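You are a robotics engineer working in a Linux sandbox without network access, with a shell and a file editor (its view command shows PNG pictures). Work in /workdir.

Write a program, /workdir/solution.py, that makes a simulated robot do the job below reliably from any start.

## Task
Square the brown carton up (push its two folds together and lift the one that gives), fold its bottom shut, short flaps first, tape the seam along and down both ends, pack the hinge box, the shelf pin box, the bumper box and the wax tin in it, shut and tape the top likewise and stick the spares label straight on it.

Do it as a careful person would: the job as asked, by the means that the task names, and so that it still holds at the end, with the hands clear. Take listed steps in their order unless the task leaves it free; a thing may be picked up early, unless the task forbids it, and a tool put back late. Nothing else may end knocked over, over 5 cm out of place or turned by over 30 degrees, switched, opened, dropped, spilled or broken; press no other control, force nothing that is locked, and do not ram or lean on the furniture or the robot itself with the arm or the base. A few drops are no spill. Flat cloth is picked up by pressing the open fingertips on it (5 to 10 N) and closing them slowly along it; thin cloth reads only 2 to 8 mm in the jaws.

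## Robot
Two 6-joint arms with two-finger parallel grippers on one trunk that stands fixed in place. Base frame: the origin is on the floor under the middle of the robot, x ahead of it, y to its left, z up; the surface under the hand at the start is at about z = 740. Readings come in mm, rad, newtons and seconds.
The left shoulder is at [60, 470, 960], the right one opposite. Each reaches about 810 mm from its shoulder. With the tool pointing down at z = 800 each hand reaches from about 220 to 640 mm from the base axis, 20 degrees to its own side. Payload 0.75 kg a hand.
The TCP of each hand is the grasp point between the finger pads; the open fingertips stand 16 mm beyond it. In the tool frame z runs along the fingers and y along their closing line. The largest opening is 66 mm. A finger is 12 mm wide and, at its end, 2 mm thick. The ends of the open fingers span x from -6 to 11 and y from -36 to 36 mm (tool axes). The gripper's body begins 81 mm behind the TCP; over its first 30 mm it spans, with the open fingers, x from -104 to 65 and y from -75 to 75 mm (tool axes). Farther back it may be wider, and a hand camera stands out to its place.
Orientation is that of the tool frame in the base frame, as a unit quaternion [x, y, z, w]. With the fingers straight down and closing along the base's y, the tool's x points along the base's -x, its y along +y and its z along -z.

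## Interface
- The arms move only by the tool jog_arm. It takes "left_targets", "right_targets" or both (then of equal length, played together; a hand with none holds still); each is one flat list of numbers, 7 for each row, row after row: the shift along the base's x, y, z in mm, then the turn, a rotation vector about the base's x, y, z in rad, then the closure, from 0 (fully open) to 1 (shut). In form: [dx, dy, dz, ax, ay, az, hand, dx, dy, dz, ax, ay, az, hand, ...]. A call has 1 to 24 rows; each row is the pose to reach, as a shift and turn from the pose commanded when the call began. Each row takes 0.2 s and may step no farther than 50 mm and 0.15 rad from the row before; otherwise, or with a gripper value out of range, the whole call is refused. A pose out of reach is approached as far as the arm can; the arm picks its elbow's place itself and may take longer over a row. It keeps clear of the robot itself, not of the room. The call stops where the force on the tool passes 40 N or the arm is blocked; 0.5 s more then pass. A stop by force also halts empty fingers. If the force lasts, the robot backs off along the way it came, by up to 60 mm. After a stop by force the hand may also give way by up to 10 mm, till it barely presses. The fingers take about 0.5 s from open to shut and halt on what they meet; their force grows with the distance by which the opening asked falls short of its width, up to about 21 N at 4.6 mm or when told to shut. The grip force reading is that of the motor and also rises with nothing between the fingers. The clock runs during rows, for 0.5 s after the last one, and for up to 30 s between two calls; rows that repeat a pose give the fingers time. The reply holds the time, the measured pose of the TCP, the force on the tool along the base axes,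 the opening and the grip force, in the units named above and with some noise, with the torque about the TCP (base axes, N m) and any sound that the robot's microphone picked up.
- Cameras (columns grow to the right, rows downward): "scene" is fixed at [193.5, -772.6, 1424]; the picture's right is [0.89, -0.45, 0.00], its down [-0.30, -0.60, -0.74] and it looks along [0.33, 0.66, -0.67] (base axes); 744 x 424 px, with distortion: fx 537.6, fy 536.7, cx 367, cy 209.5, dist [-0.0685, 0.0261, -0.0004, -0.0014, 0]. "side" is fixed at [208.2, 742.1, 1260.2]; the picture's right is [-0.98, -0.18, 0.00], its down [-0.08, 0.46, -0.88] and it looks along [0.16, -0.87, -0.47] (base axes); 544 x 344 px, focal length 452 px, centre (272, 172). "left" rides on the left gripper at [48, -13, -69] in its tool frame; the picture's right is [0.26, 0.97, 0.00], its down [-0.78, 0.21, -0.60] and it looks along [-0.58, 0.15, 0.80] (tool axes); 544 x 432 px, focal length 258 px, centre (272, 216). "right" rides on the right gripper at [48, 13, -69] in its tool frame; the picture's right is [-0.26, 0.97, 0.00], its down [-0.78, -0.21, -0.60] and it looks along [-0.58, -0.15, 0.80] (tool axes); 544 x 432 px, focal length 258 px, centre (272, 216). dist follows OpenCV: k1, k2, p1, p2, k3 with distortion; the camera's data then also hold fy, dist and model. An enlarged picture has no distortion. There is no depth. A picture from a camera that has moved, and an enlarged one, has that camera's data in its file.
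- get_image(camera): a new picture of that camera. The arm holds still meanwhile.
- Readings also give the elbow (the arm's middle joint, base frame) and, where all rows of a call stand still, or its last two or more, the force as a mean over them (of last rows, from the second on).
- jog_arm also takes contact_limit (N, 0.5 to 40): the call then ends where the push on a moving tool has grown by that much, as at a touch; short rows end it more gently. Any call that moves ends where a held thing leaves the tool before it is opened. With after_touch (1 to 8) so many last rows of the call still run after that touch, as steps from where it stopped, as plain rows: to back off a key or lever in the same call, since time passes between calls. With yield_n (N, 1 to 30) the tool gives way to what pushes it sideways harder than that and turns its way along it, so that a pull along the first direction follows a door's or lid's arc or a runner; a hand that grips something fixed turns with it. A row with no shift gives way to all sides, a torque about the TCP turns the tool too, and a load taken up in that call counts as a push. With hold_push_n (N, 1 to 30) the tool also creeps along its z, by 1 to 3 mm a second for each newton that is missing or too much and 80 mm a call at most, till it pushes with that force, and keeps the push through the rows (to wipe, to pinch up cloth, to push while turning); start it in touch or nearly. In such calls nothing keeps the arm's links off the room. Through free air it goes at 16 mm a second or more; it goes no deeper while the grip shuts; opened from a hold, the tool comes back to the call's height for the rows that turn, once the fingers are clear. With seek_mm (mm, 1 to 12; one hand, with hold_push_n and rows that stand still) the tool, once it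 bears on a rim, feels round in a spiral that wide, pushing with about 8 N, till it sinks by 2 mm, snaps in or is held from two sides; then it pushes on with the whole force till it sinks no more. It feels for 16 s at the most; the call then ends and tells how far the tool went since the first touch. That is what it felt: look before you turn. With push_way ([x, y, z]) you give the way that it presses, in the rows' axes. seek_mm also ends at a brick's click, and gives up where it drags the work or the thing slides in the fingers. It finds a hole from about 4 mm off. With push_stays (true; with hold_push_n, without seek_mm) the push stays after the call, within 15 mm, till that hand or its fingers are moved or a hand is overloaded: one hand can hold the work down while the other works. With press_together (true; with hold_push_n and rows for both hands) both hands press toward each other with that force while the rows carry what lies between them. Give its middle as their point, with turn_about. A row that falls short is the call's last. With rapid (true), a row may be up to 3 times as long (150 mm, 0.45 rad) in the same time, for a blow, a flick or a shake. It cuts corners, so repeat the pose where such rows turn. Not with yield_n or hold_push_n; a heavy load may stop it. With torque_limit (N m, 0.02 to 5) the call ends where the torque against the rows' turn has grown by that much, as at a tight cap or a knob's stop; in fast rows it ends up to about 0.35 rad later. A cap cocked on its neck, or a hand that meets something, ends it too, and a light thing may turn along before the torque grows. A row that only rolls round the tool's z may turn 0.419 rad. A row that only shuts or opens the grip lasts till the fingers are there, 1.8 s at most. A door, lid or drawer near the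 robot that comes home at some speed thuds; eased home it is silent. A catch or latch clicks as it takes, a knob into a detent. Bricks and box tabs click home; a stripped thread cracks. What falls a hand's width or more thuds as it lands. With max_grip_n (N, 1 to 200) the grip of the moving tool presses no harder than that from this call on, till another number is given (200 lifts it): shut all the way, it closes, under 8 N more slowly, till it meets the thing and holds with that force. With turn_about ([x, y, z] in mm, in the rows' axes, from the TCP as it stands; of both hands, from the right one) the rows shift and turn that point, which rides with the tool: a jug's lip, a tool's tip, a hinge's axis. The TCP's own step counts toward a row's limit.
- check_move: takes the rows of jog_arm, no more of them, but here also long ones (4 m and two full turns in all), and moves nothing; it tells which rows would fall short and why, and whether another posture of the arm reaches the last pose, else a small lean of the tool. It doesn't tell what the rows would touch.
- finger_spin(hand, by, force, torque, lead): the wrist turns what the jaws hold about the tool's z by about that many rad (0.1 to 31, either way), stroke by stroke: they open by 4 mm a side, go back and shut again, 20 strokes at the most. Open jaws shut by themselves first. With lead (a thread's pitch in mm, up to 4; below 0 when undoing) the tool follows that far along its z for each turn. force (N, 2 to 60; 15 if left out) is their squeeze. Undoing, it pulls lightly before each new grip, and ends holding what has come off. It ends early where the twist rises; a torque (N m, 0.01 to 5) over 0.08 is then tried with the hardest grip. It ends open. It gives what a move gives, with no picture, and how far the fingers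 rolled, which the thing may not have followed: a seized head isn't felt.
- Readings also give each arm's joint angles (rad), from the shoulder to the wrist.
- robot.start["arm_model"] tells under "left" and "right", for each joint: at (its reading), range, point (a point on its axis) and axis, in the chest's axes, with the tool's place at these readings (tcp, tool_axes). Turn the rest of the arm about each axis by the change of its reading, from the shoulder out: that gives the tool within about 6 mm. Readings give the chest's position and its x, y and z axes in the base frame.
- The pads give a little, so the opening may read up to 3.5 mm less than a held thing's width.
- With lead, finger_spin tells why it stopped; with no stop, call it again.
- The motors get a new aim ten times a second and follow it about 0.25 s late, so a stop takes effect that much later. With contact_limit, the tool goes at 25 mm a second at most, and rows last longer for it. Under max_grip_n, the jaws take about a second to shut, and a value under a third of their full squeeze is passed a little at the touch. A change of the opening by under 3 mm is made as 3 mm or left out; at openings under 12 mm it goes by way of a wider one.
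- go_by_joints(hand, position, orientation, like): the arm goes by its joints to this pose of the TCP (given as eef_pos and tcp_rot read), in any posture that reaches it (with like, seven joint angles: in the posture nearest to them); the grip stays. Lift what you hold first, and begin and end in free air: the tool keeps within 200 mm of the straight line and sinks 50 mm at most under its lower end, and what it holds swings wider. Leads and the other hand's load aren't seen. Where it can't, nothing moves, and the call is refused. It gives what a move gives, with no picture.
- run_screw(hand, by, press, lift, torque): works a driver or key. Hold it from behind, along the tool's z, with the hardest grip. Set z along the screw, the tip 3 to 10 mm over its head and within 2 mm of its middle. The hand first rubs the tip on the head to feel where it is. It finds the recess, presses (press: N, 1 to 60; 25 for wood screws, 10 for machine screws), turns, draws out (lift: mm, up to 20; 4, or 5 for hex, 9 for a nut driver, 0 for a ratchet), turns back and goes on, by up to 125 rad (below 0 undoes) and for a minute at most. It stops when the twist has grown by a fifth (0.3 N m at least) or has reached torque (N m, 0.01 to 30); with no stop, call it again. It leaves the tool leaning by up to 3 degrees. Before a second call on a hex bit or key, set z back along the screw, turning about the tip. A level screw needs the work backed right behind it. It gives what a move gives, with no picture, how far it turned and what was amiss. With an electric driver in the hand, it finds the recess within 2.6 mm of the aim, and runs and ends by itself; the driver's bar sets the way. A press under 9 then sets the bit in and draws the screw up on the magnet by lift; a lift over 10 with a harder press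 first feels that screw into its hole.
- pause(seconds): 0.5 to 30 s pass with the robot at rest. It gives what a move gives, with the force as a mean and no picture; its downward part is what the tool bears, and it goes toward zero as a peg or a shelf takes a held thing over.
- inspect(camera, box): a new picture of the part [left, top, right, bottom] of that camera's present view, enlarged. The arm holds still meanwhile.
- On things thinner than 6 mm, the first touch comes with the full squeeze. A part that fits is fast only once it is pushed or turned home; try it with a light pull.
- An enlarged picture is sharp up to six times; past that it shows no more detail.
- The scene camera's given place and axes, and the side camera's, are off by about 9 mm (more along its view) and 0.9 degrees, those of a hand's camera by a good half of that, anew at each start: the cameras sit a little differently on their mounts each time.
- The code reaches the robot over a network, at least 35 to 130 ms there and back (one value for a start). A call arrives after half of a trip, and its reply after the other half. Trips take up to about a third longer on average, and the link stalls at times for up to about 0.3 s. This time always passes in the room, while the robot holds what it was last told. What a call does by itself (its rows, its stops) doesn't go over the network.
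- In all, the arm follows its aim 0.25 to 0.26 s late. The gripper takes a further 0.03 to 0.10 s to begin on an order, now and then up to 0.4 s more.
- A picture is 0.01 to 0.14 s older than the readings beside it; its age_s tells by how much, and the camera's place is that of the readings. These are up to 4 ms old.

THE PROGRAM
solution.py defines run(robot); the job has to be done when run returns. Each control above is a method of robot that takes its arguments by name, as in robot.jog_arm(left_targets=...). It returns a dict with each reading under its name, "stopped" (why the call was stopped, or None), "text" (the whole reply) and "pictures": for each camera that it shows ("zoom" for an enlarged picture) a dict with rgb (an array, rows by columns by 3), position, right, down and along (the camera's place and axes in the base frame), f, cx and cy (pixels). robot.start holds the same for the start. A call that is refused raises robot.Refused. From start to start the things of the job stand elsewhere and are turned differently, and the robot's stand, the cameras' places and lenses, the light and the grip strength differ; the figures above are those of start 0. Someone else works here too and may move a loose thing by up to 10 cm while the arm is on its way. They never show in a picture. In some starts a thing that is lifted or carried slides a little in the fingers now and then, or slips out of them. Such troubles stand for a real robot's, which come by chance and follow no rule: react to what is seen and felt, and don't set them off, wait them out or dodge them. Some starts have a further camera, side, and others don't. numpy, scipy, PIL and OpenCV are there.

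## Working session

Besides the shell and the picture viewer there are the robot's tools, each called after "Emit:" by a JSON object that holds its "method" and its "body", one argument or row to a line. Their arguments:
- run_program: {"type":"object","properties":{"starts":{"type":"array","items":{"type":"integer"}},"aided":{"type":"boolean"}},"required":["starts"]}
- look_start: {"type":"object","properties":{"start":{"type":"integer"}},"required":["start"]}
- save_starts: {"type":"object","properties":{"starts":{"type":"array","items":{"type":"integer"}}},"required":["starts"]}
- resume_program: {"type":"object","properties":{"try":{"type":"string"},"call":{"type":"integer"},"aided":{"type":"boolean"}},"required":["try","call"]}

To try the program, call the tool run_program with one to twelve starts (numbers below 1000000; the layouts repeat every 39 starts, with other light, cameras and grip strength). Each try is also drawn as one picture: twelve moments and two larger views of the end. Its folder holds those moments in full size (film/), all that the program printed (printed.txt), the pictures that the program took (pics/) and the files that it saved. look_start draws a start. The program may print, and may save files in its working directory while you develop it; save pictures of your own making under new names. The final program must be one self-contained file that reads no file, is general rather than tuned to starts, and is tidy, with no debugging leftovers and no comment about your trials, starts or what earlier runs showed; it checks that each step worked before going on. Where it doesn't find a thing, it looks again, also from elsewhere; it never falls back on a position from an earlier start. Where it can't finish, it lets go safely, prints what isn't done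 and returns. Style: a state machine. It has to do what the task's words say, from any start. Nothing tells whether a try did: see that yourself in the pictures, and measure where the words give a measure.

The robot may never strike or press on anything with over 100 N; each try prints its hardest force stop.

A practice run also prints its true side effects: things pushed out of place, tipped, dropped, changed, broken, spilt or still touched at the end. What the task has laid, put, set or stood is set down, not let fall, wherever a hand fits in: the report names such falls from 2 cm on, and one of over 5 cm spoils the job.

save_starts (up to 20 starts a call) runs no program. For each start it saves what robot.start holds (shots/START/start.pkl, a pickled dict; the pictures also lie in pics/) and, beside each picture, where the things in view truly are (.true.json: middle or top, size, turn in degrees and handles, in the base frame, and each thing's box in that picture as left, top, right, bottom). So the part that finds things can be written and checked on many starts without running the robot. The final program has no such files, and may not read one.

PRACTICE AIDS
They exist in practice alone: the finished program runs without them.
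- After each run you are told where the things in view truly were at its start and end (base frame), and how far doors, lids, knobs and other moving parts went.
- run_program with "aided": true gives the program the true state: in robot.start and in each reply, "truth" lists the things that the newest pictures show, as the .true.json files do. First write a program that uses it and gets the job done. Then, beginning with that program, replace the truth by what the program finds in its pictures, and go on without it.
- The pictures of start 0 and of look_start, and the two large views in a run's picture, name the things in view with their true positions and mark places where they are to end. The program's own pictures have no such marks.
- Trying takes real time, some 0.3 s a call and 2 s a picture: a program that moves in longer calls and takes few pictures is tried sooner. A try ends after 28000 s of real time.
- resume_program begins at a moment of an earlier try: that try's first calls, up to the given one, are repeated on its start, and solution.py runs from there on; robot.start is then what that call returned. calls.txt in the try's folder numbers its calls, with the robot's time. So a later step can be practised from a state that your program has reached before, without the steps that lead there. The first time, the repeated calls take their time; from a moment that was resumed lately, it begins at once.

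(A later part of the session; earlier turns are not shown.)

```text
truly, parts that move: brown carton left bottom flap turns from 90 (shut) to 0 (open) degrees: 0 at the start, 0 to 0 on the way, -0 at the end; brown carton left wall turns from 90 (shut) to 0 (open) degrees: 2 at the start, 2 to 82.2 on the way, 8.1 at the end; brown carton front bottom flap turns from 90 (shut) to 0 (open) degrees: 0 at the start, 0 to 0.1 on the way, 0.1 at the end; brown carton left top flap turns from 90 (shut) to 0 (open) degrees: 0 at the start, 0 to 0 on the way, 0 at the end; brown carton front top flap turns from 90 (shut) to 0 (open) degrees: 0 at the start, 0 to 0.1 on the way, 0.1 at the end; brown carton back bottom flap turns from 90 (shut) to 0 (open) degrees: 0 at the start, 0 to 0 on the way, 0 at the end; brown carton back wall turns from 90 (shut) to 0 (open) degrees: 178 at the start, 97.8 to 178 on the way, 171.9 at the end; brown carton right bottom flap turns from 90 (shut) to 0 (open) degrees: -0 at the start, -0 to -0 on the way, -0 at the end
square: stopped in row 13 (left hand): the force on the tool passed its limit at 40 N (the readings are from after the stop); the commanded pose is now the measured one
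square: stopped in row 3 (left hand): the force on the tool passed its limit at 43 N (the readings are from after the stop); the commanded pose is now the measured one
square: the left hand is held up
recover: the left hand is held up
square: the left hand is held up
recover: the left hand is held up
square: the left hand is held up
recover: the left hand is held up
square: the left hand is held up
recover: the left hand is held up
Not done: squaring the carton up, shutting and taping the bottom, packing the hinge box, packing the wax tin, packing the shelf pin box, packing the bumper box, shutting and taping the top, sticking the label on

start 203: the program ran to its end; ended at 1460 s after 769 calls; force stops 0; side effects: none; picture: runs/124_start203/film.png
truly, at the start (base frame, mm): brown carton middle [553.0, -231.0, 742.0], turned -113.0 degrees; hinge box middle [398.0, -48.0, 760.0], turned 176.0 degrees; brown carton inside top [512.0, -213.0, 828.0], turned -113.0 degrees; shelf pin box middle [375.0, 139.0, 755.0], turned -36.0 degrees; bumper box middle [507.0, 24.0, 752.0], turned -101.0 degrees; wax tin middle [484.0, 138.0, 757.0], turned -115.0 degrees; spares label middle [614.0, 63.0, 815.0], turned -92.0 degrees; brown carton front bottom flap middle [467.0, -194.0, 742.0], turned to 0.0 degrees (shut 90.0, open 0.0); brown carton left bottom flap middle [484.0, -163.0, 749.0], turned to 0.0 degrees (shut 90.0, open 0.0); brown carton back bottom flap middle [399.0, -350.0, 752.0], turned to 0.0 degrees (shut 90.0, open 0.0); brown carton right bottom flap middle [389.0, -383.0, 745.0], turned to -0.0 degrees (shut 90.0, open 0.0); brown carton left wall middle [567.0, -199.0, 749.0], turned to 2.0 degrees (shut 90.0, open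 0.0); brown carton back wall middle [485.0, -387.0, 752.0], turned to 178.0 degrees (shut 90.0, open 0.0); brown carton right wall middle [471.0, -419.0, 745.0], turned to 2.0 degrees (shut 90.0, open 0.0); label feeder middle [640.0, 62.0, 777.0], turned -92.0 degrees; brown carton left top flap middle [649.0, -235.0, 749.0], turned to 0.0 degrees (shut 90.0, open 0.0)
truly, at the end (base frame, mm): brown carton middle [474.0, -157.0, 792.0], turned -92.0 degrees; hinge box middle [375.0, -158.0, 763.0], turned -1.0 degrees; brown carton inside top [387.0, -154.0, 748.0], turned -92.0 degrees; shelf pin box middle [410.0, -158.0, 798.0], turned -1.0 degrees; bumper box middle [410.0, -158.0, 826.0], turned -2.0 degrees; wax tin middle [344.0, -157.0, 800.0], turned 64.0 degrees; spares label middle [344.0, -147.0, 845.0], turned 178.0 degrees; brown carton right top flap middle [383.0, -236.0, 838.0], turned to 91.4 degrees (shut 90.0, open 0.0); brown carton right wall middle [383.0, -279.0, 792.0], turned to 87.8 degrees (shut 90.0, open 0.0); red tape gun middle [462.0, -638.0, 769.0], turned 4.0 degrees; brown carton back top flap middle [343.0, -159.0, 843.0], turned to 90.3 degrees (shut 90.0, open 0.0); brown carton front top flap middle [431.0, -155.0, 843.0], turned to 90.2 degrees (shut 90.0, open 0.0); brown carton right bottom flap middle [383.0, -236.0, 745.0], turned to 89.7 degrees (shut 90.0, open 0.0)
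truly, parts that move: brown carton front bottom flap turns from 90 (shut) to 0 (open) degrees: 0 at the start, -1 to 90.4 on the way, 90 at the end; brown carton left bottom flap turns from 90 (shut) to 0 (open) degrees: 0 at the start, 0 to 152.7 on the way, 89.7 at the end; brown carton back bottom flap turns from 90 (shut) to 0 (open) degrees: 0 at the start, -1.5 to 90.4 on the way, 90 at the end; brown carton right bottom flap turns from 90 (shut) to 0 (open) degrees: -0 at the start, -0 to 152.3 on the way, 89.7 at the end; brown carton left wall turns from 90 (shut) to 0 (open) degrees: 2 at the start, 2 to 135 on the way, 87.8 at the end; brown carton back wall turns from 90 (shut) to 0 (open) degrees: 178 at the start, 45 to 178 on the way, 92.2 at the end; brown carton right wall turns from 90 (shut) to 0 (open) degrees: 2 at the start, 2 to 135 on the way, 87.8 at the end; brown carton left top flap turns from 90 (shut) to 0 (open) degrees: 0 at the start, 0 to 148.5 on the way, 90.2 at the end
The carton is packed, taped and labelled; the label is 1 degrees off the seam.

start 204: the program ran to its end; ended at 1318 s after 694 calls; force stops 0; side effects: none; picture: runs/124_start204/film.png
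truly, at the start (base frame, mm): brown carton middle [370.0, -57.0, 742.0], turned -92.0 degrees; hinge box middle [299.0, 151.0, 760.0], turned 73.0 degrees; brown carton inside top [326.0, -56.0, 828.0], turned -92.0 degrees; shelf pin box middle [344.0, 371.0, 755.0], turned 46.0 degrees; bumper box middle [437.0, 285.0, 752.0], turned -11.0 degrees; wax tin middle [427.0, 185.0, 757.0], turned 128.0 degrees; spares label middle [579.0, 198.0, 815.0], turned -79.0 degrees; brown carton left bottom flap middle [281.0, -19.0, 749.0], turned to 0.0 degrees (shut 90.0, open 0.0); brown carton front bottom flap middle [276.0, -54.0, 742.0], turned to 0.0 degrees (shut 90.0, open 0.0); brown carton left wall middle [371.0, -22.0, 749.0], turned to 2.0 degrees (shut 90.0, open 0.0); brown carton left top flap middle [461.0, -25.0, 749.0], turned to 0.0 degrees (shut 90.0, open 0.0); brown carton back bottom flap middle [271.0, -224.0, 752.0], turned to 0.0 degrees (shut 90.0, open 0.0); brown carton front top flap middle [464.0, -60.0, 742.0], turned to 0.0 degrees (shut 90.0, open 0.0); brown carton back wall middle [364.0, -227.0, 752.0], turned to 178.0 degrees (shut 90.0, open 0.0); brown carton right bottom flap middle [273.0, -259.0, 745.0], turned to -0.0 degrees (shut 90.0, open 0.0); brown carton right wall middle [363.0, -262.0, 745.0], turned to 2.0 degrees (shut 90.0, open 0.0)
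truly, at the end (base frame, mm): brown carton middle [448.0, -155.0, 792.0], turned -87.0 degrees; hinge box middle [345.0, -157.0, 763.0], turned -178.0 degrees; brown carton inside top [361.0, -159.0, 748.0], turned -87.0 degrees; shelf pin box middle [382.0, -154.0, 798.0], turned -178.0 degrees; bumper box middle [380.0, -156.0, 826.0], turned 2.0 degrees; wax tin middle [309.0, -157.0, 800.0], turned -49.0 degrees; spares label middle [319.0, -152.0, 845.0], turned -177.0 degrees; brown carton right top flap middle [366.0, -234.0, 838.0], turned to 92.0 degrees (shut 90.0, open 0.0); red tape gun middle [467.0, -425.0, 769.0], turned 19.0 degrees; brown carton right wall middle [366.0, -277.0, 792.0], turned to 92.0 degrees (shut 90.0, open 0.0); packing tape roll middle [410.0, -643.0, 764.0], turned 90.0 degrees; brown carton front top flap middle [405.0, -157.0, 843.0], turned to 90.3 degrees (shut 90.0, open 0.0); brown carton back top flap middle [317.0, -154.0, 843.0], turned to 90.3 degrees (shut 90.0, open 0.0); brown carton right bottom flap middle [366.0, -234.0, 745.0], turned to 89.7 degrees (shut 90.0, open 0.0)
truly, parts that move: brown carton left bottom flap turns from 90 (shut) to 0 (open) degrees: 0 at the start, 0 to 152.8 on the way, 89.7 at the end; brown carton front bottom flap turns from 90 (shut) to 0 (open) degrees: 0 at the start, 0 to 90.4 on the way, 90 at the end; brown carton left wall turns from 90 (shut) to 0 (open) degrees: 2 at the start, 2 to 135 on the way, 92 at the end; brown carton left top flap turns from 90 (shut) to 0 (open) degrees: 0 at the start, 0 to 152.5 on the way, 92.8 at the end; brown carton back bottom flap turns from 90 (shut) to 0 (open) degrees: 0 at the start, -2.2 to 90.3 on the way, 90 at the end; brown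 carton front top flap turns from 90 (shut) to 0 (open) degrees: 0 at the start, -81.2 to 90.3 on the way, 90.3 at the end; brown carton back wall turns from 90 (shut) to 0 (open) degrees: 178 at the start, 45 to 178 on the way, 88 at the end; brown carton right bottom flap turns from 90 (shut) to 0 (open) degrees: -0 at the start, -0 to 153.3 on the way, 89.7 at the end
The carton is packed, taped and labelled; the label is 0 degrees off the seam.

start 205: the program ran to its end; ended at 641 s after 343 calls; force stops 0; side effects: none; picture: runs/124_start205/film.png
truly, at the start (base frame, mm): brown carton middle [431.0, -185.0, 742.0], turned -89.0 degrees; hinge box middle [499.0, 276.0, 760.0], turned 163.0 degrees; brown carton inside top [386.0, -186.0, 828.0], turned -89.0 degrees; shelf pin box middle [463.0, 3.0, 755.0], turned 120.0 degrees; bumper box middle [390.0, 119.0, 752.0], turned 35.0 degrees; wax tin middle [290.0, 21.0, 757.0], turned -2.0 degrees; spares label middle [597.0, 64.0, 815.0], turned -87.0 degrees; brown carton back wall middle [434.0, -355.0, 752.0], turned to 178.0 degrees (shut 90.0, open 0.0); brown carton left wall middle [430.0, -150.0, 749.0], turned to 2.0 degrees (shut 90.0, open 0.0); brown carton back bottom flap middle [340.0, -357.0, 752.0], turned to 0.0 degrees (shut 90.0, open 0.0); brown carton front bottom flap middle [337.0, -187.0, 742.0], turned to 0.0 degrees (shut 90.0, open 0.0); brown carton left bottom flap middle [340.0, -152.0, 749.0], turned to 0.0 degrees (shut 90.0, open 0.0); brown carton back top flap middle [528.0, -354.0, 752.0], turned to 0.0 degrees (shut 90.0, open 0.0); brown carton right wall middle [434.0, -390.0, 745.0], turned to 2.0 degrees (shut 90.0, open 0.0);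 brown carton front top flap middle [525.0, -184.0, 742.0], turned to 0.0 degrees (shut 90.0, open 0.0); brown carton left top flap middle [520.0, -149.0, 749.0], turned to 0.0 degrees (shut 90.0, open 0.0)
truly, at the end (base frame, mm): brown carton middle [266.0, -150.0, 876.0], turned -90.0 degrees; hinge box middle [499.0, 276.0, 760.0], turned 163.0 degrees; brown carton inside top [352.0, -149.0, 921.0], turned -90.0 degrees; shelf pin box middle [493.0, 138.0, 755.0], turned 121.0 degrees; bumper box middle [386.0, 141.0, 752.0], turned 31.0 degrees; wax tin middle [296.0, 141.0, 757.0], turned -2.0 degrees; spares label middle [597.0, 64.0, 815.0], turned -87.0 degrees; brown carton right bottom flap middle [352.0, -227.0, 921.0], turned to 93.6 degrees (shut 90.0, open 0.0); brown carton right wall middle [353.0, -270.0, 876.0], turned to 90.6 degrees (shut 90.0, open 0.0); red tape gun middle [356.0, -475.0, 789.0], turned 113.0 degrees; brown carton back bottom flap middle [405.0, -148.0, 953.0], turned to 53.5 degrees (shut 90.0, open 0.0); brown carton front bottom flap middle [300.0, -149.0, 953.0], turned to 53.5 degrees (shut 90.0, open 0.0); brown carton right top flap middle [353.0, -269.0, 787.0], turned to 1.4 degrees (shut 90.0, open 0.0); brown carton back wall middle [439.0, -148.0, 876.0], turned to 89.4 degrees (shut 90.0, open 0.0); brown carton left bottom flap middle [353.0, -70.0, 922.0], turned to 92.1 degrees (shut 90.0, open 0.0); packing tape roll middle [410.0, -743.0, 764.0], turned 90.0 degrees
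truly, parts that move: brown carton back wall turns from 90 (shut) to 0 (open) degrees: 178 at the start, 45 to 178 on the way, 89.4 at the end; brown carton left wall turns from 90 (shut) to 0 (open) degrees: 2 at the start, 2 to 135 on the way, 90.6 at the end; brown carton back bottom flap turns from 90 (shut) to 0 (open) degrees: 0 at the start, -2.4 to 90.4 on the way, 53.5 at the end; brown carton front bottom flap turns from 90 (shut) to 0 (open) degrees: 0 at the start, 0 to 90.4 on the way, 53.5 at the end; brown carton left bottom flap turns from 90 (shut) to 0 (open) degrees: 0 at the start, 0 to 151.5 on the way, 92.1 at the end; brown carton back top flap turns from 90 (shut) to 0 (open) degrees: 0 at the start, -0.1 to 1 on the way, 0.6 at the end; brown carton right wall turns from 90 (shut) to 0 (open) degrees: 2 at the start, 2 to 135 on the way, 90.6 at the end; brown carton front top flap turns from 90 (shut) to 0 (open) degrees: 0 at the start, 0 to 0.7 on the way, 0.7 at the end
lay_tape: stopped in row 6 (right hand): the held thing left the tool; the commanded pose is now the measured one
fetch_gun: the hands find no way to do this step
fetch_gun: the hands find no way to do this step
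fetch_gun: the hands find no way to do this step
fetch_gun: the hands find no way to do this step
fetch_gun: the hands find no way to do this step
fetch_gun: the tape gun does not stay in its place
fetch_gun: the tape gun is not in the grip
fetch_gun: the tape gun has been moved
fetch_gun: the tape gun is not where it was
fetch_gun: the tape gun is not in the grip
Not done: shutting and taping the bottom, packing the hinge box, packing the wax tin, packing the shelf pin box, packing the bumper box, shutting and taping the top, sticking the label on

start 206: the program ran to its end; ended at 1388 s after 744 calls; force stops 0; side effects: none; picture: runs/124_start206/film.png
truly, at the start (base frame, mm): hinge box middle [404.0, 132.0, 760.0], turned 45.0 degrees; brown carton inside top [282.0, -66.0, 828.0], turned -87.0 degrees; shelf pin box middle [295.0, 187.0, 755.0], turned -178.0 degrees; bumper box middle [318.0, 398.0, 752.0], turned -156.0 degrees; wax tin middle [397.0, 272.0, 757.0], turned -55.0 degrees; spares label middle [599.0, 153.0, 815.0], turned -52.0 degrees; brown carton left wall middle [324.0, -29.0, 749.0], turned to 2.0 degrees (shut 90.0, open 0.0); brown carton front top flap middle [420.0, -59.0, 742.0], turned to 0.0 degrees (shut 90.0, open 0.0); brown carton left top flap middle [414.0, -24.0, 749.0], turned to 0.0 degrees (shut 90.0, open 0.0); brown carton back wall middle [336.0, -233.0, 752.0], turned to 178.0 degrees (shut 90.0, open 0.0); brown carton front bottom flap middle [233.0, -69.0, 742.0], turned to 0.0 degrees (shut 90.0, open 0.0); brown carton left bottom flap middle [235.0, -34.0, 749.0], turned to 0.0 degrees (shut 90.0, open 0.0); brown carton back top flap middle [430.0, -228.0, 752.0], turned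 to 0.0 degrees (shut 90.0, open 0.0); brown carton back bottom flap middle [242.0, -239.0, 752.0], turned to 0.0 degrees (shut 90.0, open 0.0); brown carton right wall middle [338.0, -269.0, 745.0], turned to 2.0 degrees (shut 90.0, open 0.0); brown carton right top flap middle [428.0, -264.0, 745.0], turned to -0.0 degrees (shut 90.0, open 0.0)
truly, at the end (base frame, mm): brown carton middle [405.0, -147.0, 792.0], turned -87.0 degrees; hinge box middle [302.0, -150.0, 763.0], turned -175.0 degrees; brown carton inside top [318.0, -152.0, 748.0], turned -87.0 degrees; shelf pin box middle [342.0, -147.0, 798.0], turned 4.0 degrees; bumper box middle [340.0, -148.0, 826.0], turned 4.0 degrees; wax tin middle [269.0, -153.0, 800.0], turned 129.0 degrees; spares label middle [273.0, -143.0, 845.0], turned -176.0 degrees; brown carton right top flap middle [324.0, -227.0, 837.0], turned to 92.4 degrees (shut 90.0, open 0.0); red tape gun middle [495.0, -410.0, 769.0], turned -4.0 degrees; brown carton right wall middle [325.0, -270.0, 792.0], turned to 92.1 degrees (shut 90.0, open 0.0); packing tape roll middle [404.0, -647.0, 764.0], turned 93.0 degrees; brown carton front top flap middle [362.0, -149.0, 843.0], turned to 90.2 degrees (shut 90.0, open 0.0); brown carton back top flap middle [274.0, -148.0, 843.0], turned to 90.3 degrees (shut 90.0, open 0.0)
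truly, parts that move: brown carton left wall turns from 90 (shut) to 0 (open) degrees: 2 at the start, 2 to 135 on the way, 92.1 at the end; brown carton front top flap turns from 90 (shut) to 0 (open) degrees: 0 at the start, -81.3 to 90.4 on the way, 90.2 at the end; brown carton left top flap turns from 90 (shut) to 0 (open) degrees: 0 at the start, 0 to 152.2 on the way, 92.4 at the end; brown carton back wall turns from 90 (shut) to 0 (open) degrees: 178 at the start, 45 to 178 on the way, 87.9 at the end; brown carton front bottom flap turns from 90 (shut) to 0 (open) degrees: 0 at the start, 0 to 90.3 on the way, 90 at the end; brown carton left bottom flap turns from 90 (shut) to 0 (open) degrees: 0 at the start, 0 to 153 on the way, 89.7 at the end; brown carton back top flap turns from 90 (shut) to 0 (open) degrees: 0 at the start, -82.5 to 90.4 on the way, 90.3 at the end; brown carton back bottom flap turns from 90 (shut) to 0 (open) degrees: 0 at the start, -2 to 90.3 on the way, 90 at the end
The carton is packed, taped and labelled; the label is 0 degrees off the seam.

start 207: the program ran to its end; ended at 1701 s after 880 calls; force stops 0; side effects: none; picture: runs/124_start207/film.png
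truly, at the start (base frame, mm): brown carton middle [460.0, -98.0, 742.0], turned -90.0 degrees; hinge box middle [332.0, 81.0, 760.0], turned -42.0 degrees; brown carton inside top [415.0, -98.0, 828.0], turned -90.0 degrees; shelf pin box middle [522.0, 83.0, 755.0], turned 177.0 degrees; bumper box middle [494.0, 214.0, 752.0], turned -110.0 degrees; wax tin middle [324.0, 286.0, 757.0], turned 89.0 degrees; spares label middle [605.0, 142.0, 815.0], turned -90.0 degrees; brown carton front bottom flap middle [366.0, -98.0, 742.0], turned to 0.0 degrees (shut 90.0, open 0.0); brown carton left bottom flap middle [370.0, -63.0, 749.0], turned to 0.0 degrees (shut 90.0, open 0.0); brown carton back bottom flap middle [366.0, -268.0, 752.0], turned to 0.0 degrees (shut 90.0, open 0.0); label feeder middle [631.0, 142.0, 777.0], turned -90.0 degrees; brown carton left wall middle [460.0, -63.0, 749.0], turned to 2.0 degrees (shut 90.0, open 0.0); brown carton right bottom flap middle [370.0, -303.0, 745.0], turned to -0.0 degrees (shut 90.0, open 0.0); brown carton back wall middle [460.0, -268.0, 752.0], turned to 178.0 degrees (shut 90.0, open 0.0); brown carton right wall middle [460.0, -303.0, 745.0], turned to 2.0 degrees (shut 90.0, open 0.0); brown carton left top flap middle [550.0, -63.0, 749.0], turned to 0.0 degrees (shut 90.0, open 0.0)
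truly, at the end (base frame, mm): brown carton middle [468.0, -154.0, 792.0], turned -89.0 degrees; hinge box middle [365.0, -155.0, 763.0], turned -180.0 degrees; brown carton inside top [382.0, -155.0, 748.0], turned -89.0 degrees; shelf pin box middle [402.0, -156.0, 798.0], turned -179.0 degrees; bumper box middle [400.0, -154.0, 826.0], turned 1.0 degrees; wax tin middle [335.0, -156.0, 800.0], turned -95.0 degrees; spares label middle [339.0, -144.0, 845.0], turned 180.0 degrees; brown carton right top flap middle [383.0, -232.0, 837.0], turned to 93.0 degrees (shut 90.0, open 0.0); red tape gun middle [476.0, -530.0, 769.0], turned 12.0 degrees; brown carton right wall middle [383.0, -276.0, 792.0], turned to 90.6 degrees (shut 90.0, open 0.0); brown carton front top flap middle [425.0, -154.0, 843.0], turned to 90.2 degrees (shut 90.0, open 0.0); packing tape roll middle [460.0, -693.0, 764.0], turned 90.0 degrees; brown carton back top flap middle [338.0, -153.0, 843.0], turned to 90.4 degrees (shut 90.0, open 0.0); brown carton right bottom flap middle [383.0, -232.0, 745.0], turned to 89.7 degrees (shut 90.0, open 0.0)
truly, parts that move: brown carton front bottom flap turns from 90 (shut) to 0 (open) degrees: 0 at the start, 0 to 90.4 on the way, 90 at the end; brown carton left bottom flap turns from 90 (shut) to 0 (open) degrees: 0 at the start, 0 to 150.7 on the way, 89.7 at the end; brown carton back bottom flap turns from 90 (shut) to 0 (open) degrees: 0 at the start, -2.3 to 90.4 on the way, 90 at the end; brown carton left wall turns from 90 (shut) to 0 (open) degrees: 2 at the start, 2 to 135 on the way, 90.6 at the end; brown carton right bottom flap turns from 90 (shut) to 0 (open) degrees: -0 at the start, -0 to 152.9 on the way, 89.7 at the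 end; brown carton back wall turns from 90 (shut) to 0 (open) degrees: 178 at the start, 45 to 178 on the way, 89.4 at the end; brown carton right wall turns from 90 (shut) to 0 (open) degrees: 2 at the start, 2 to 135 on the way, 90.6 at the end; brown carton left top flap turns from 90 (shut) to 0 (open) degrees: 0 at the start, 0 to 152.6 on the way, 92.9 at the end
clear: the shelf pin box has been moved
crack: the carton does not open
crack: the carton does not open
drag: the right arm finds no free way
relay: stopped in row 7 (left hand): the held thing left the tool; the commanded pose is now the measured one
fetch_gun: stopped in row 8 (right hand): the held thing left the tool; the commanded pose is now the measured one
The carton is packed, taped and labelled; the label is 0 degrees off the seam.

start 208: the program ran to its end; ended at 1327 s after 689 calls; force stops 0; side effects: none; picture: runs/124_start208/film.png
truly, at the start (base frame, mm): brown carton middle [390.0, -40.0, 742.0], turned -102.0 degrees; hinge box middle [465.0, 161.0, 760.0], turned -52.0 degrees; brown carton inside top [347.0, -31.0, 828.0], turned -102.0 degrees; shelf pin box middle [318.0, 239.0, 755.0], turned -144.0 degrees; bumper box middle [490.0, 306.0, 752.0], turned 113.0 degrees; wax tin middle [594.0, 19.0, 757.0], turned -2.0 degrees; spares label middle [586.0, 192.0, 815.0], turned -96.0 degrees; brown carton back wall middle [355.0, -206.0, 752.0], turned to 178.0 degrees (shut 90.0, open 0.0); brown carton back bottom flap middle [263.0, -187.0, 752.0], turned to 0.0 degrees (shut 90.0, open 0.0); brown carton front bottom flap middle [298.0, -21.0, 742.0], turned to 0.0 degrees (shut 90.0, open 0.0); brown carton left wall middle [397.0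, -6.0, 749.0], turned to 2.0 degrees (shut 90.0, open 0.0); brown carton left bottom flap middle [310.0, 13.0, 749.0], turned to 0.0 degrees (shut 90.0, open 0.0); brown carton right wall middle [347.0, -241.0, 745.0], turned to 2.0 degrees (shut 90.0, open 0.0); brown carton right bottom flap middle [259.0, -222.0, 745.0], turned to -0.0 degrees (shut 90.0, open 0.0); brown carton back top flap middle [447.0, -226.0, 752.0], turned to 0.0 degrees (shut 90.0, open 0.0); brown carton front top flap middle [482.0, -60.0, 742.0], turned to 0.0 degrees (shut 90.0, open 0.0)
truly, at the end (base frame, mm): brown carton middle [449.0, -154.0, 792.0], turned -89.0 degrees; hinge box middle [347.0, -155.0, 763.0], turned 2.0 degrees; brown carton inside top [362.0, -156.0, 748.0], turned -89.0 degrees; shelf pin box middle [385.0, -156.0, 798.0], turned 2.0 degrees; bumper box middle [380.0, -155.0, 826.0], turned -179.0 degrees; wax tin middle [312.0, -155.0, 800.0], turned 179.0 degrees; spares label middle [322.0, -149.0, 845.0], turned -178.0 degrees; brown carton right top flap middle [365.0, -233.0, 837.0], turned to 92.3 degrees (shut 90.0, open 0.0); red tape gun middle [475.0, -420.0, 769.0], turned 16.0 degrees; brown carton right wall middle [365.0, -276.0, 792.0], turned to 90.8 degrees (shut 90.0, open 0.0); packing tape roll middle [410.0, -643.0, 764.0], turned 90.0 degrees; brown carton front top flap middle [406.0, -155.0, 843.0], turned to 90.3 degrees (shut 90.0, open 0.0); brown carton back top flap middle [319.0, -154.0, 843.0], turned to 90.3 degrees (shut 90.0, open 0.0); brown carton right bottom flap middle [365.0, -233.0, 745.0], turned to 89.7 degrees (shut 90.0, open 0.0)
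truly, parts that move: brown carton back wall turns from 90 (shut) to 0 (open) degrees: 178 at the start, 45 to 178 on the way, 89.2 at the end; brown carton back bottom flap turns from 90 (shut) to 0 (open) degrees: 0 at the start, -2.2 to 90.4 on the way, 90 at the end; brown carton front bottom flap turns from 90 (shut) to 0 (open) degrees: 0 at the start, 0 to 90.4 on the way, 90 at the end; brown carton left wall turns from 90 (shut) to 0 (open) degrees: 2 at the start, 2 to 135 on the way, 90.8 at the end; brown carton left bottom flap turns from 90 (shut) to 0 (open) degrees: 0 at the start, 0 to 152.9 on the way, 89.7 at the end; brown carton right wall turns from 90 (shut) to 0 (open) degrees: 2 at the start, 2 to 135 on the way, 90.8 at the end; brown carton right bottom flap turns from 90 (shut) to 0 (open) degrees: -0 at the start, -0 to 152 on the way, 89.7 at the end; brown carton back top flap turns from 90 (shut) to 0 (open) degrees: 0 at the start, -81.4 to 90.4 on the way, 90.3 at the end
The carton is packed, taped and labelled; the label is 1 degrees off the seam.

start 209: the program ran to its end; ended at 1488 s after 780 calls; force stops 0; side effects: none; picture: runs/124_start209/film.png
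truly, at the start (base frame, mm): brown carton middle [397.0, -249.0, 742.0], turned -76.0 degrees; hinge box middle [302.0, 23.0, 760.0], turned -82.0 degrees; brown carton inside top [354.0, -260.0, 828.0], turned -76.0 degrees; shelf pin box middle [412.0, -44.0, 755.0], turned 69.0 degrees; bumper box middle [301.0, 164.0, 752.0], turned -135.0 degrees; wax tin middle [399.0, 144.0, 757.0], turned -25.0 degrees; spares label middle [513.0, 92.0, 815.0], turned -59.0 degrees; brown carton back wall middle [437.0, -414.0, 752.0], turned to 178.0 degrees (shut 90.0, open 0.0); brown carton back top flap middle [528.0, -392.0, 752.0], turned to 0.0 degrees (shut 90.0, open 0.0); brown carton right wall middle [446.0, -449.0, 745.0], turned to 2.0 degrees (shut 90.0, open 0.0); brown carton right top flap middle [533.0, -427.0, 745.0], turned to -0.0 degrees (shut 90.0, open 0.0); brown carton back bottom flap middle [346.0, -437.0, 752.0], turned to 0.0 degrees (shut 90.0, open 0.0); brown carton front top flap middle [488.0, -227.0, 742.0], turned to 0.0 degrees (shut 90.0, open 0.0); label feeder middle [535.0, 105.0, 777.0], turned -59.0 degrees; brown carton left wall middle [389.0, -215.0, 749.0], turned to 2.0 degrees (shut 90.0, open 0.0); brown carton left top flap middle [476.0, -194.0, 749.0], turned to 0.0 degrees (shut 90.0, open 0.0)
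truly, at the end (base frame, mm): brown carton middle [342.0, -244.0, 792.0], turned 180.0 degrees; hinge box middle [344.0, -140.0, 763.0], turned -91.0 degrees; brown carton inside top [342.0, -158.0, 748.0], turned 180.0 degrees; shelf pin box middle [342.0, -178.0, 798.0], turned -92.0 degrees; wax tin middle [342.0, -109.0, 800.0], turned 64.0 degrees; spares label middle [373.0, -112.0, 845.0], turned -93.0 degrees; brown carton front top flap middle [342.0, -201.0, 843.0], turned to 90.2 degrees (shut 90.0, open 0.0); brown carton left top flap middle [424.0, -156.0, 838.0], turned to 91.4 degrees (shut 90.0, open 0.0); red tape gun middle [479.0, -684.0, 769.0], turned -3.0 degrees; brown carton right top flap middle [266.0, -159.0, 837.0], turned to 92.7 degrees (shut 90.0, open 0.0); brown carton back top flap middle [348.0, -114.0, 843.0], turned to 90.3 degrees (shut 90.0, open 0.0)
truly, parts that move: brown carton back wall turns from 90 (shut) to 0 (open) degrees: 178 at the start, 45 to 178 on the way, 88.2 at the end; brown carton back top flap turns from 90 (shut) to 0 (open) degrees: 0 at the start, -80.9 to 90.3 on the way, 90.3 at the end; brown carton right wall turns from 90 (shut) to 0 (open) degrees: 2 at the start, 2 to 135 on the way, 91.8 at the end; brown carton right top flap turns from 90 (shut) to 0 (open) degrees: -0 at the start, -0 to 153 on the way, 92.7 at the end; brown carton back bottom flap turns from 90 (shut) to 0 (open) degrees: 0 at the start, -1.1 to 90.4 on the way, 90 at the end; brown carton front top flap turns from 90 (shut) to 0 (open) degrees: 0 at the start, -84.3 to 90.4 on the way, 90.2 at the end; brown carton left wall turns from 90 (shut) to 0 (open) degrees: 2 at the start, 2 to 135 on the way, 91.8 at the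 end; brown carton left top flap turns from 90 (shut) to 0 (open) degrees: 0 at the start, 0 to 150.6 on the way, 91.4 at the end
stand: the right hand is held up
stand: the right hand is held up
stand: the right hand is held up
stand: the right hand is held up
The carton is packed, taped and labelled; the label is 3 degrees off the seam.

start 210: the program ran to its end; ended at 1392 s after 703 calls; force stops 0; side effects: none; picture: runs/124_start210/film.png
truly, at the start (base frame, mm): brown carton middle [423.0, -107.0, 742.0], turned -93.0 degrees; hinge box middle [372.0, 84.0, 760.0], turned -11.0 degrees; brown carton inside top [378.0, -105.0, 828.0], turned -93.0 degrees; shelf pin box middle [295.0, 300.0, 755.0], turned 54.0 degrees; bumper box middle [324.0, 193.0, 752.0], turned -119.0 degrees; wax tin middle [426.0, 264.0, 757.0], turned -16.0 degrees; spares label middle [547.0, 185.0, 815.0], turned -80.0 degrees; brown carton left bottom flap middle [335.0, -68.0, 749.0], turned to 0.0 degrees (shut 90.0, open 0.0); brown carton front bottom flap middle [329.0, -102.0, 742.0], turned to 0.0 degrees (shut 90.0, open 0.0); brown carton left wall middle [424.0, -72.0, 749.0], turned to 2.0 degrees (shut 90.0, open 0.0); label feeder middle [572.0, 189.0, 777.0], turned -80.0 degrees; brown carton back bottom flap middle [320.0, -272.0, 752.0], turned to 0.0 degrees (shut 90.0, open 0.0); brown carton left top flap middle [514.0, -77.0, 749.0], turned to 0.0 degrees (shut 90.0, open 0.0); brown carton front top flap middle [516.0, -112.0, 742.0], turned to 0.0 degrees (shut 90.0, open 0.0); brown carton back wall middle [414.0, -277.0, 752.0], turned to 178.0 degrees (shut 90.0, open 0.0); brown carton right bottom flap middle [323.0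, -307.0, 745.0], turned to -0.0 degrees (shut 90.0, open 0.0)
truly, at the end (base frame, mm): brown carton middle [441.0, -157.0, 792.0], turned -89.0 degrees; hinge box middle [338.0, -159.0, 763.0], turned -180.0 degrees; brown carton inside top [354.0, -158.0, 748.0], turned -89.0 degrees; shelf pin box middle [379.0, -158.0, 798.0], turned -179.0 degrees; bumper box middle [377.0, -157.0, 826.0], turned 1.0 degrees; wax tin middle [406.0, -234.0, 774.0], turned -168.0 degrees; spares label middle [310.0, -149.0, 845.0], turned -180.0 degrees; red tape gun middle [471.0, -485.0, 769.0], turned 12.0 degrees; brown carton right top flap middle [357.0, -234.0, 837.0], turned to 93.2 degrees (shut 90.0, open 0.0); brown carton right wall middle [356.0, -278.0, 792.0], turned to 91.6 degrees (shut 90.0, open 0.0); packing tape roll middle [410.0, -693.0, 764.0], turned 90.0 degrees; brown carton front top flap middle [398.0, -157.0, 843.0], turned to 90.3 degrees (shut 90.0, open 0.0); brown carton back top flap middle [311.0, -154.0, 843.0], turned to 90.3 degrees (shut 90.0, open 0.0); brown carton right bottom flap middle [357.0, -234.0, 745.0], turned to 89.7 degrees (shut 90.0, open 0.0)
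truly, parts that move: brown carton left bottom flap turns from 90 (shut) to 0 (open) degrees: 0 at the start, 0 to 148.4 on the way, 89.7 at the end; brown carton front bottom flap turns from 90 (shut) to 0 (open) degrees: 0 at the start, 0 to 90.3 on the way, 90 at the end; brown carton left wall turns from 90 (shut) to 0 (open) degrees: 2 at the start, 2 to 135 on the way, 91.6 at the end; brown carton back bottom flap turns from 90 (shut) to 0 (open) degrees: 0 at the start, -2.4 to 90.3 on the way, 90 at the end; brown carton left top flap turns from 90 (shut) to 0 (open) degrees: 0 at the start, 0 to 150.9 on the way, 91.4 at the end; brown carton front top flap turns from 90 (shut) to 0 (open) degrees: 0 at the start, -85.6 to 90.4 on the way, 90.3 at the end; brown carton back wall turns from 90 (shut) to 0 (open) degrees: 178 at the start, 45 to 178 on the way, 88.4 at the end; brown carton right bottom flap turns from 90 (shut) to 0 (open) degrees: -0 at the start, -0 to 152.4 on the way, 89.7 at the end
The carton is packed, taped and labelled; the label is 0 degrees off the seam.

start 221: the program ran to its end; ended at 948 s after 461 calls; force stops 0; side effects: none; picture: runs/124_start221/film.png
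truly, at the start (base frame, mm): brown carton middle [460.0, -98.0, 742.0], turned -90.0 degrees; hinge box middle [376.0, 162.0, 760.0], turned 156.0 degrees; brown carton inside top [415.0, -98.0, 828.0], turned -90.0 degrees; shelf pin box middle [438.0, 296.0, 755.0], turned 175.0 degrees; bumper box middle [331.0, 291.0, 752.0], turned -117.0 degrees; wax tin middle [509.0, 93.0, 757.0], turned -45.0 degrees; spares label middle [605.0, 142.0, 815.0], turned -90.0 degrees; brown carton left bottom flap middle [370.0, -63.0, 749.0], turned to 0.0 degrees (shut 90.0, open 0.0); brown carton front bottom flap middle [366.0, -98.0, 742.0], turned to 0.0 degrees (shut 90.0, open 0.0); brown carton left wall middle [460.0, -63.0, 749.0], turned to 2.0 degrees (shut 90.0, open 0.0); brown carton back bottom flap middle [366.0, -268.0, 752.0], turned to 0.0 degrees (shut 90.0, open 0.0); label feeder middle [631.0, 142.0, 777.0], turned -90.0 degrees; brown carton back wall middle [460.0, -268.0, 752.0], turned to 178.0 degrees (shut 90.0, open 0.0); brown carton left top flap middle [550.0, -63.0, 749.0], turned to 0.0 degrees (shut 90.0, open 0.0); brown carton front top flap middle [554.0, -98.0, 742.0], turned to 0.0 degrees (shut 90.0, open 0.0); brown carton back top flap middle [554.0, -268.0, 752.0], turned to 0.0 degrees (shut 90.0, open 0.0)
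truly, at the end (base frame, mm): brown carton middle [296.0, -157.0, 792.0], turned 93.0 degrees; hinge box middle [396.0, -154.0, 764.0], turned -177.0 degrees; brown carton inside top [383.0, -152.0, 748.0], turned 93.0 degrees; shelf pin box middle [438.0, 296.0, 755.0], turned 175.0 degrees; bumper box middle [331.0, 291.0, 752.0], turned -117.0 degrees; wax tin middle [366.0, 29.0, 757.0], turned -47.0 degrees; spares label middle [605.0, 142.0, 815.0], turned -90.0 degrees; brown carton left top flap middle [390.0, -276.0, 882.0], turned to -0.0 degrees (shut 90.0, open 0.0); red tape gun middle [477.0, -530.0, 769.0], turned 10.0 degrees; brown carton left wall middle [390.0, -276.0, 792.0], turned to 91.8 degrees (shut 90.0, open 0.0); brown carton front top flap middle [267.0, -159.0, 874.0], turned to -43.5 degrees (shut 90.0, open 0.0); brown carton back top flap middle [501.0, -150.0, 872.0], turned to -47.2 degrees (shut 90.0, open 0.0); packing tape roll middle [460.0, -693.0, 764.0], turned 90.0 degrees; brown carton left bottom flap middle [389.0, -233.0, 746.0], turned to 90.0 degrees (shut 90.0, open 0.0)
truly, parts that move: brown carton left bottom flap turns from 90 (shut) to 0 (open) degrees: 0 at the start, 0 to 150.5 on the way, 90 at the end; brown carton front bottom flap turns from 90 (shut) to 0 (open) degrees: 0 at the start, -1.3 to 90.3 on the way, 90.2 at the end; brown carton left wall turns from 90 (shut) to 0 (open) degrees: 2 at the start, 2 to 135 on the way, 91.8 at the end; brown carton back bottom flap turns from 90 (shut) to 0 (open) degrees: 0 at the start, -1.5 to 90.3 on the way, 90.2 at the end; brown carton back wall turns from 90 (shut) to 0 (open) degrees: 178 at the start, 45 to 178 on the way, 88.2 at the end; brown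 carton left top flap turns from 90 (shut) to 0 (open) degrees: 0 at the start, 0 to 0 on the way, -0 at the end; brown carton front top flap turns from 90 (shut) to 0 (open) degrees: 0 at the start, -75.4 to 0.9 on the way, -43.5 at the end; brown carton back top flap turns from 90 (shut) to 0 (open) degrees: 0 at the start, -81 to 1.6 on the way, -47.2 at the end
pack: the wax tin has been moved
relay: the wax tin is not where it was
relay: the wax tin is not where it was
relay: the wax tin is not where it was
relay: the wax tin is not where it was
relay: the wax tin is not where it was
relay: the wax tin is not where it was
Not done: packing the wax tin, packing the shelf pin box, packing the bumper box, shutting and taping the top, sticking the label on
```

```bash
cd /workdir; ls runs/124_start202 runs/124_start202/film; ls runs/124_start202/pics | wc -l; sed -n '1,3p;75,125p' runs/124_start202/calls.txt | cut -c1-260; cat dev.py
```

```text
runs/124_start202:
calls.txt
film
film.png
pics
printed.txt
solution.py

runs/124_start202/film:
00_0s.png
01_18s.png
02_39s.png
03_56s.png
04_79s.png
05_131s.png
06_157s.png
07_188s.png
08_224s.png
09_264s.png
10_308s.png
11_356s.png
82
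1 3.0 s jog_arm
2 5.8 s jog_arm
3 6.0 s get_image
75 158.0 s jog_arm
76 159.2 s jog_arm
77 160.2 s jog_arm
78 162.3 s jog_arm
79 165.9 s jog_arm
80 171.3 s jog_arm
81 174.1 s jog_arm
82 175.6 s jog_arm
83 181.0 s jog_arm
84 181.8 s jog_arm
85 181.9 s get_image
86 182.0 s get_image
87 188.1 s jog_arm
88 189.1 s jog_arm
89 190.3 s jog_arm
90 191.3 s jog_arm
91 192.5 s jog_arm
92 198.0 s jog_arm
93 201.0 s jog_arm
94 202.1 s jog_arm
95 204.3 s jog_arm
96 205.3 s jog_arm
97 206.9 s jog_arm
98 210.7 s jog_arm
99 212.9 s jog_arm
100 216.3 s jog_arm
101 216.4 s get_image
102 216.5 s get_image
103 222.9 s jog_arm
104 224.3 s jog_arm
105 225.8 s jog_arm
106 226.8 s jog_arm
107 229.0 s jog_arm
108 230.0 s jog_arm
109 232.2 s jog_arm
110 236.4 s jog_arm
111 238.7 s jog_arm
112 241.9 s jog_arm
113 242.0 s get_image
114 242.1 s get_image
115 248.4 s jog_arm
116 249.6 s jog_arm
117 252.4 s jog_arm
118 253.6 s jog_arm
119 254.7 s jog_arm
120 256.9 s jog_arm
121 257.9 s jog_arm
122 260.5 s jog_arm
123 261.5 s jog_arm
124 263.8 s jog_arm
125 266.4 s jog_arm


import pickle,time,os
np.set_printoptions(precision=1,suppress=True,linewidth=220)
_log=[]; _trace=[]
def print(*a):
    if LOUD: __import__('builtins').print(*a); return
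    if not _log: _log.append(open('log.txt','w'))
    _log[0].write(' '.join(map(str,a))+'\n'); _log[0].flush()
LOUD=__name__=='solution' and 'dry' in ''.join(__import__('sys').argv[:1]) or __import__('sys').argv[:1]==['x']
class Counted:
    def __init__(s,robot,n): s.r,s.n,s.start,s.Refused,s.truth,s.fresh,s.clock=robot,n,robot.start,robot.Refused,{},set(),0
    def __getattr__(s,k):
        if k=='r' or k.startswith('__'): raise AttributeError(k)
        f=getattr(s.r,k)
        def g(**a):
            r=f(**a); s.n+=1; s.clock=r.get('clock',s.clock)
            if r.get('truth'): s.fresh={t['name'] for t in r['truth']}; s.truth.update({t['name']:t for t in r['truth']})
            if r.get('stopped'): print('  #%d STOP'%s.n,r['stopped'][:130])
            for l in r.get('text','').split('\n'):
                if l.startswith('heard'): print('  #%d'%s.n,l[:90])
            return r
        return g
def part(b,n): return b.robot.truth.get('brown carton '+n)
def cstate(b):
    o=[]
    for n,t in sorted(b.robot.truth.items()):
        if n not in b.robot.fresh: continue
        if n=='brown carton' and t['tilt']%90>2 and t['tilt']%90<88: o.append('tilt%.0f'%t['tilt'])
        elif n.startswith('brown carton') and 'now' in t and (n.endswith('left wall') or abs(t['now'])>2.5 and 'flap' in n): o.append(''.join(w[0] if w!='bottom' else 'B' for w in n.split()[2:])+f"={t['now']:.0f}")
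    try:
        l,r=vec(*part(b,'left wall')['centre']),vec(*part(b,'right wall')['centre'])
        if l[1]<r[1]: l,r=r,l
        o.insert(0,'c%s y%.1f'%(((l+r)/2).round().astype(int).tolist(),heading(l-r)-90))
    except TypeError: pass
    return ' '.join(o)
def pr(b,tag='',hs=HANDS,extra=''):
    print('  #%d'%b.robot.n,tag,*['%s%s F%s'%(h[0],(b.pose(h)[0]).round().astype(int).tolist(),b.force(h).round().astype(int).tolist()) for h in hs],cstate(b),extra)
TRUE={'tape gun':'red tape gun'}
def compare(b,thing):
    t=b.robot.truth.get(TRUE.get(thing.name,thing.name))
    if thing.name=='flat carton' and 'brown carton' in b.robot.truth:
        t=dict(b.robot.truth['brown carton']); a=np.radians(t['yaw']); t['centre']=vec(*t['centre'])+85*vec(np.cos(a),np.sin(a),0)
    if t is None or thing.place is None: return '%s %s'%(thing.name,thing.place)
    return '%s %s err %s %.0f'%(thing.name.split()[0],thing.place.round().astype(int).tolist(),(thing.place[:2]-t['centre'][:2]).round(1),0 if len(thing.yaws)==1 else wrap(thing.place[2]-t['yaw'],90))
def unfold(b,views):
    "the right wall, top and left wall of a shut carton, rectified from each view"
    c=b.carton
    if c.lying or c.long.min()<75: return
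    S=np.arange(-230,230.); X=np.arange(-95,95.); p,R=c.pose()
    g=np.dstack(np.broadcast_arrays(X[:,None],np.clip(S,-123.8,123.8)[None],52.5-np.maximum(abs(S)-123.8,0)[None]))
    print('   taped',''.join('.#'[int(k)] for k in c.taped(views)))
    im=np.vstack([v.from_above(v.rgb,p+g@R.T) for v in views]); im[:5,10::20]=255
    cv2.imwrite('top_%d.png'%b.robot.n,im[...,::-1])
def dump(name,views,*rest):
    views=[copy.copy(v) for v in views]
    for v in views: v.shares,v.known,v.lit=None,{},None
    pickle.dump((views,*rest),open(name,'wb'))
class Dev(Job):
    VERBOSE=(); now=''; SPLIT={}
    def read(s,reply):
        r=super().read(reply)
        if hasattr(s.robot,'n') and 'left_opening' in reply and not LOUD:
            if not _trace: _trace.append(open('trace.txt','w'))
            I=lambda v:','.join(str(int(round(x))) for x in v); o=[]
            for h in getattr(s,'moved',HANDS):
                p,R=s.pose(h); t=getattr(s,'target',{}).get(h)
                o.append('%s[%s]%s F[%s] o%.0f'%(h[0],I(p),'' if t is None else ' e[%s]'%I(p-s.arms[h].pose(t)[0]),I(s.force(h)),s.opening(h)))
            T=s.robot.truth; name=s.carrying[1].name if getattr(s,'carrying',0) else 'red tape gun' if getattr(s,'gun',0) and s.gun.hold is not None else 'spares label' if 'label' in s.now else getattr(s,'watch','')
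            _trace[0].write('#%d %s %s %s %s\n'%(s.robot.n,s.now,' '.join(o),cstate(s),'%s%s[%s] y%.0f t%.0f'%('' if name in s.robot.fresh else '~',name[:5],I(T[name]['centre']),T[name].get('yaw',0),T[name].get('tilt',0)) if name in T else '')); _trace[0].flush()
        return r
    def follow(s,tracks,*a,**k):
        s.target={h:Q[-1] for h,Q in tracks.items()}; s.tracks=tracks
        try: return super().follow(tracks,*a,**k)
        finally: s.target=s.tracks={}
    def play(s,commands,**k):
        s.moved=list(commands); n=len(next(iter(commands.values()))); step=s.SPLIT.get(s.now,n)
        if step>=n: return super().play(commands,**k)
        T=getattr(s,'tracks',{})
        for i in range(0,n,step):
            s.target={h:Q[min(i+step,len(Q))-1] for h,Q in T.items()}; super().play({h:Q[i:i+step] for h,Q in commands.items()},**k)
    def see_carton(s,*a,**k):
        c0=copy.copy(s.carton),s.former; look=s.look; s.look=lambda *a,**k:(setattr(s,'last',look(*a,**k)) or s.last)
        try: v=super().see_carton(*a,**k); unfold(s,v); return v
        finally:
            del s.look; dump('see_%d.pkl'%s.robot.n,s.last,c0,s.table,cstate(s))
            c=s.carton; print('  #%d seen'%s.robot.n,c.place,'sh %.0f'%c.shear,c.short.round(),c.long.round(),np.round(getattr(s,'marks',0),2).tolist(),'| true',cstate(s))
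    def pack(s):
        g=s.unpacked()[0]
        try: return super().pack()
        finally:
            if g in s.packed: print('  packed',compare(s,g),s.robot.truth[g.name]['centre'],s.robot.truth[g.name].get('tilt'))
    def stick_label(s):
        try: return super().stick_label()
        finally: print('  label in hand',getattr(s.label,'debug',0),s.robot.truth.get('spares label'))
    def confirm(s,thing,view,*a):
        s.watch=TRUE.get(thing.name,thing.name); r=super().confirm(thing,view,*a); print('  #%d confirm'%s.robot.n,r,compare(s,thing)); return r
    def check_gun(s):
        v=s.view; s.view=lambda h:(s.kept.append(v(h)) or s.kept[-1]); s.kept=[]
        try: super().check_gun()
        finally:
            del s.view; t=s.robot.truth.get('red tape gun')
            if t and s.kept:
                p,R=held(s.pose(RIGHT),inverse(s.gun.hand())); print('  #%d hold'%s.robot.n,s.gun.hold,'centre err',p+R@vec(0,0,29)-t['centre'],'tilt %.0f/%.0f yaw %.0f/%.0f'%(np.degrees(np.arccos(R[2,2])),t['tilt'],heading(R[:,0]),t['yaw']))
                pickle.dump((s.kept[-1],t,s.gun.hold),open('gun_%d.pkl'%s.robot.n,'wb'))
            s.kept=[]
    def move(s,ways,*a,**k):
        r=super().move(ways,*a,**k)
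        if s.now in s.VERBOSE: pr(s,'',list(ways))
        return r
class Any(pickle.Unpickler):
    def find_class(s,m,n): return globals()[n] if m in('<run_path>','solution') else type(n,(),{}) if m=='__main__' else super().find_class(m,n)
def register():
    import sys,types
    sys.modules.setdefault(__name__,types.ModuleType(__name__)).__dict__.update(globals())
def defaults(b):
    register()
    f=Job(type('R',(),{'start':b.reply})())
    for k,v in f.__dict__.items(): b.__dict__.setdefault(k,v)
    for n in ('carton','gun','feeder','label'):
        for k,v in getattr(f,n).__dict__.items(): getattr(b,n).__dict__.setdefault(k,v)
def start(robot,ck=None):
    if ck:
        import glob
        n,state,d=Any(open(glob.glob('/workdir/runs/%s*/ck_%s.pkl'%ck)[0],'rb')).load()
        b=Dev.__new__(Dev); b.__dict__.update(d); b.robot=Counted(robot,n); b.progress=None; defaults(b); b.read(robot.start)
        if robot.start.get('truth'): b.robot.truth={t['name']:t for t in robot.start['truth']}
        return b,getattr(b,state)
    register(); b=Dev(Counted(robot,0)); return b,b.calibrate
def save(b,state):
    d={k:v for k,v in b.__dict__.items() if k not in('robot','last') and not callable(v)}; d['reply']={k:v for k,v in d['reply'].items() if k!='pictures'}
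    pickle.dump((b.robot.n,state.__name__,d),open('ck_%d.pkl'%b.robot.n,'wb'))
def drive(b,state,stop=(),most=110,catch=True):
    while state and (most:=most-1)>=0:
        b.now=state.__name__
        if b.now not in('calibrate','survey'): save(b,state)
        print('== #%d t=%.0f cpu %.0f %s'%(b.robot.n,b.robot.clock,time.process_time(),b.now))
        if b.now in stop: break
        if b.now=='lay_out': print('  ',' | '.join(compare(b,t) for t in b.things if t is not b.carton),'front',b.table.front)
        state=b.step(state) if catch else state()
        if max(b.failures.values(),default=0)>=b.MOST_FAILURES: b.give_up(); break
        if b.now=='lay_out': print('   station',b.station,'bench',b.bench)
def surveyed(robot):
    "skip the calibration on a start that has one on file"
    import glob
    for f in glob.glob('/workdir/v/sv*.pkl'):
        n,state,d=Any(open(f,'rb')).load()
        if np.abs(vec(*d['reply']['left_joint angles'])-robot.start['left_joint angles']).max()<.01 and np.abs(vec(*d['reply']['right_joint angles'])-robot.start['right_joint angles']).max()<.01:
            b=Dev.__new__(Dev); b.__dict__.update(d); b.robot=Counted(robot,0); b.read(robot.start); b.now=''; defaults(b)
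            for a in b.arms.values(): b.rebase(a)
            b.park(*HANDS); return b,b.lay_out
def true_gun(b):
    "true roller place in the true carton's frame, slant and cant"
    from scipy.optimize import least_squares
    t=b.robot.truth['red tape gun']; c=vec(*t['centre']); h=vec(*t['handles'][0])-c
    p0,R0=held(b.pose(RIGHT),inverse(b.gun.hand()))
    def res(r):
        R=turn(r)@R0
        return [*(R@vec(-86.5,-18,0)*0+R@HV-h),(np.degrees(np.arccos(R[2,2]))-t['tilt'])*1.5,*(r*2)]
    R=turn(least_squares(res,ZERO).x)@R0
    C,yaw=true_carton(b); Y=rz(yaw); Rc=Y.T@R
    return (c+R@(Gun.ROLLER-vec(0,0,29))-C)@Y-52.5*EZ,np.degrees(np.arctan2(Rc[1,0],-Rc[2,0])),np.degrees(np.arcsin(Rc[2,2])),np.degrees(np.arcsin(Rc[1,2]))
HV=vec(-94,-18,0)
def true_carton(b):
    "true centre and yaw of a standing carton from the parts in view"
    T=b.robot.truth; best=None
    for p,q,o in (('',' back wall',0),(' left wall',' right wall',90),(' front bottom flap',' back bottom flap',0),(' front top flap',' back top flap',0),(' left bottom flap',' right bottom flap',90)):
        p,q='brown carton'+p,'brown carton'+q
        if p in T and q in T and (best is None or not best[0]) and abs(T[p].get('now',0)-T[q].get('now',0))*('flap' in p)<4:
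            u,w=vec(*T[p]['centre']),vec(*T[q]['centre']); f=p in b.robot.fresh and q in b.robot.fresh
            if best is None or f: best=f,(u+w)/2,wrap(heading(u-w)-o,180)
    if best is None: return b.carton.pose()[0],b.carton.place[2]
    best[1][2]=b.carton.pose()[0][2]
    return best[1:]
def prg(b,tag=''):
    p,R=held(b.pose(RIGHT),inverse(b.gun.hand())); c,Y=b.carton.pose(); tr,s,cant,toe=true_gun(b)
    print('  #%d'%b.robot.n,tag,'est',((p+R@Gun.ROLLER-c)@Y-52.5*EZ).round(),'true',tr.round(),'s%.0f c%.0f t%.0f'%(s,cant,toe),'F',b.force(RIGHT).round(),b.force(LEFT).round()[2],true_carton(b)[0][:2],'%.1f'%true_carton(b)[1])
```

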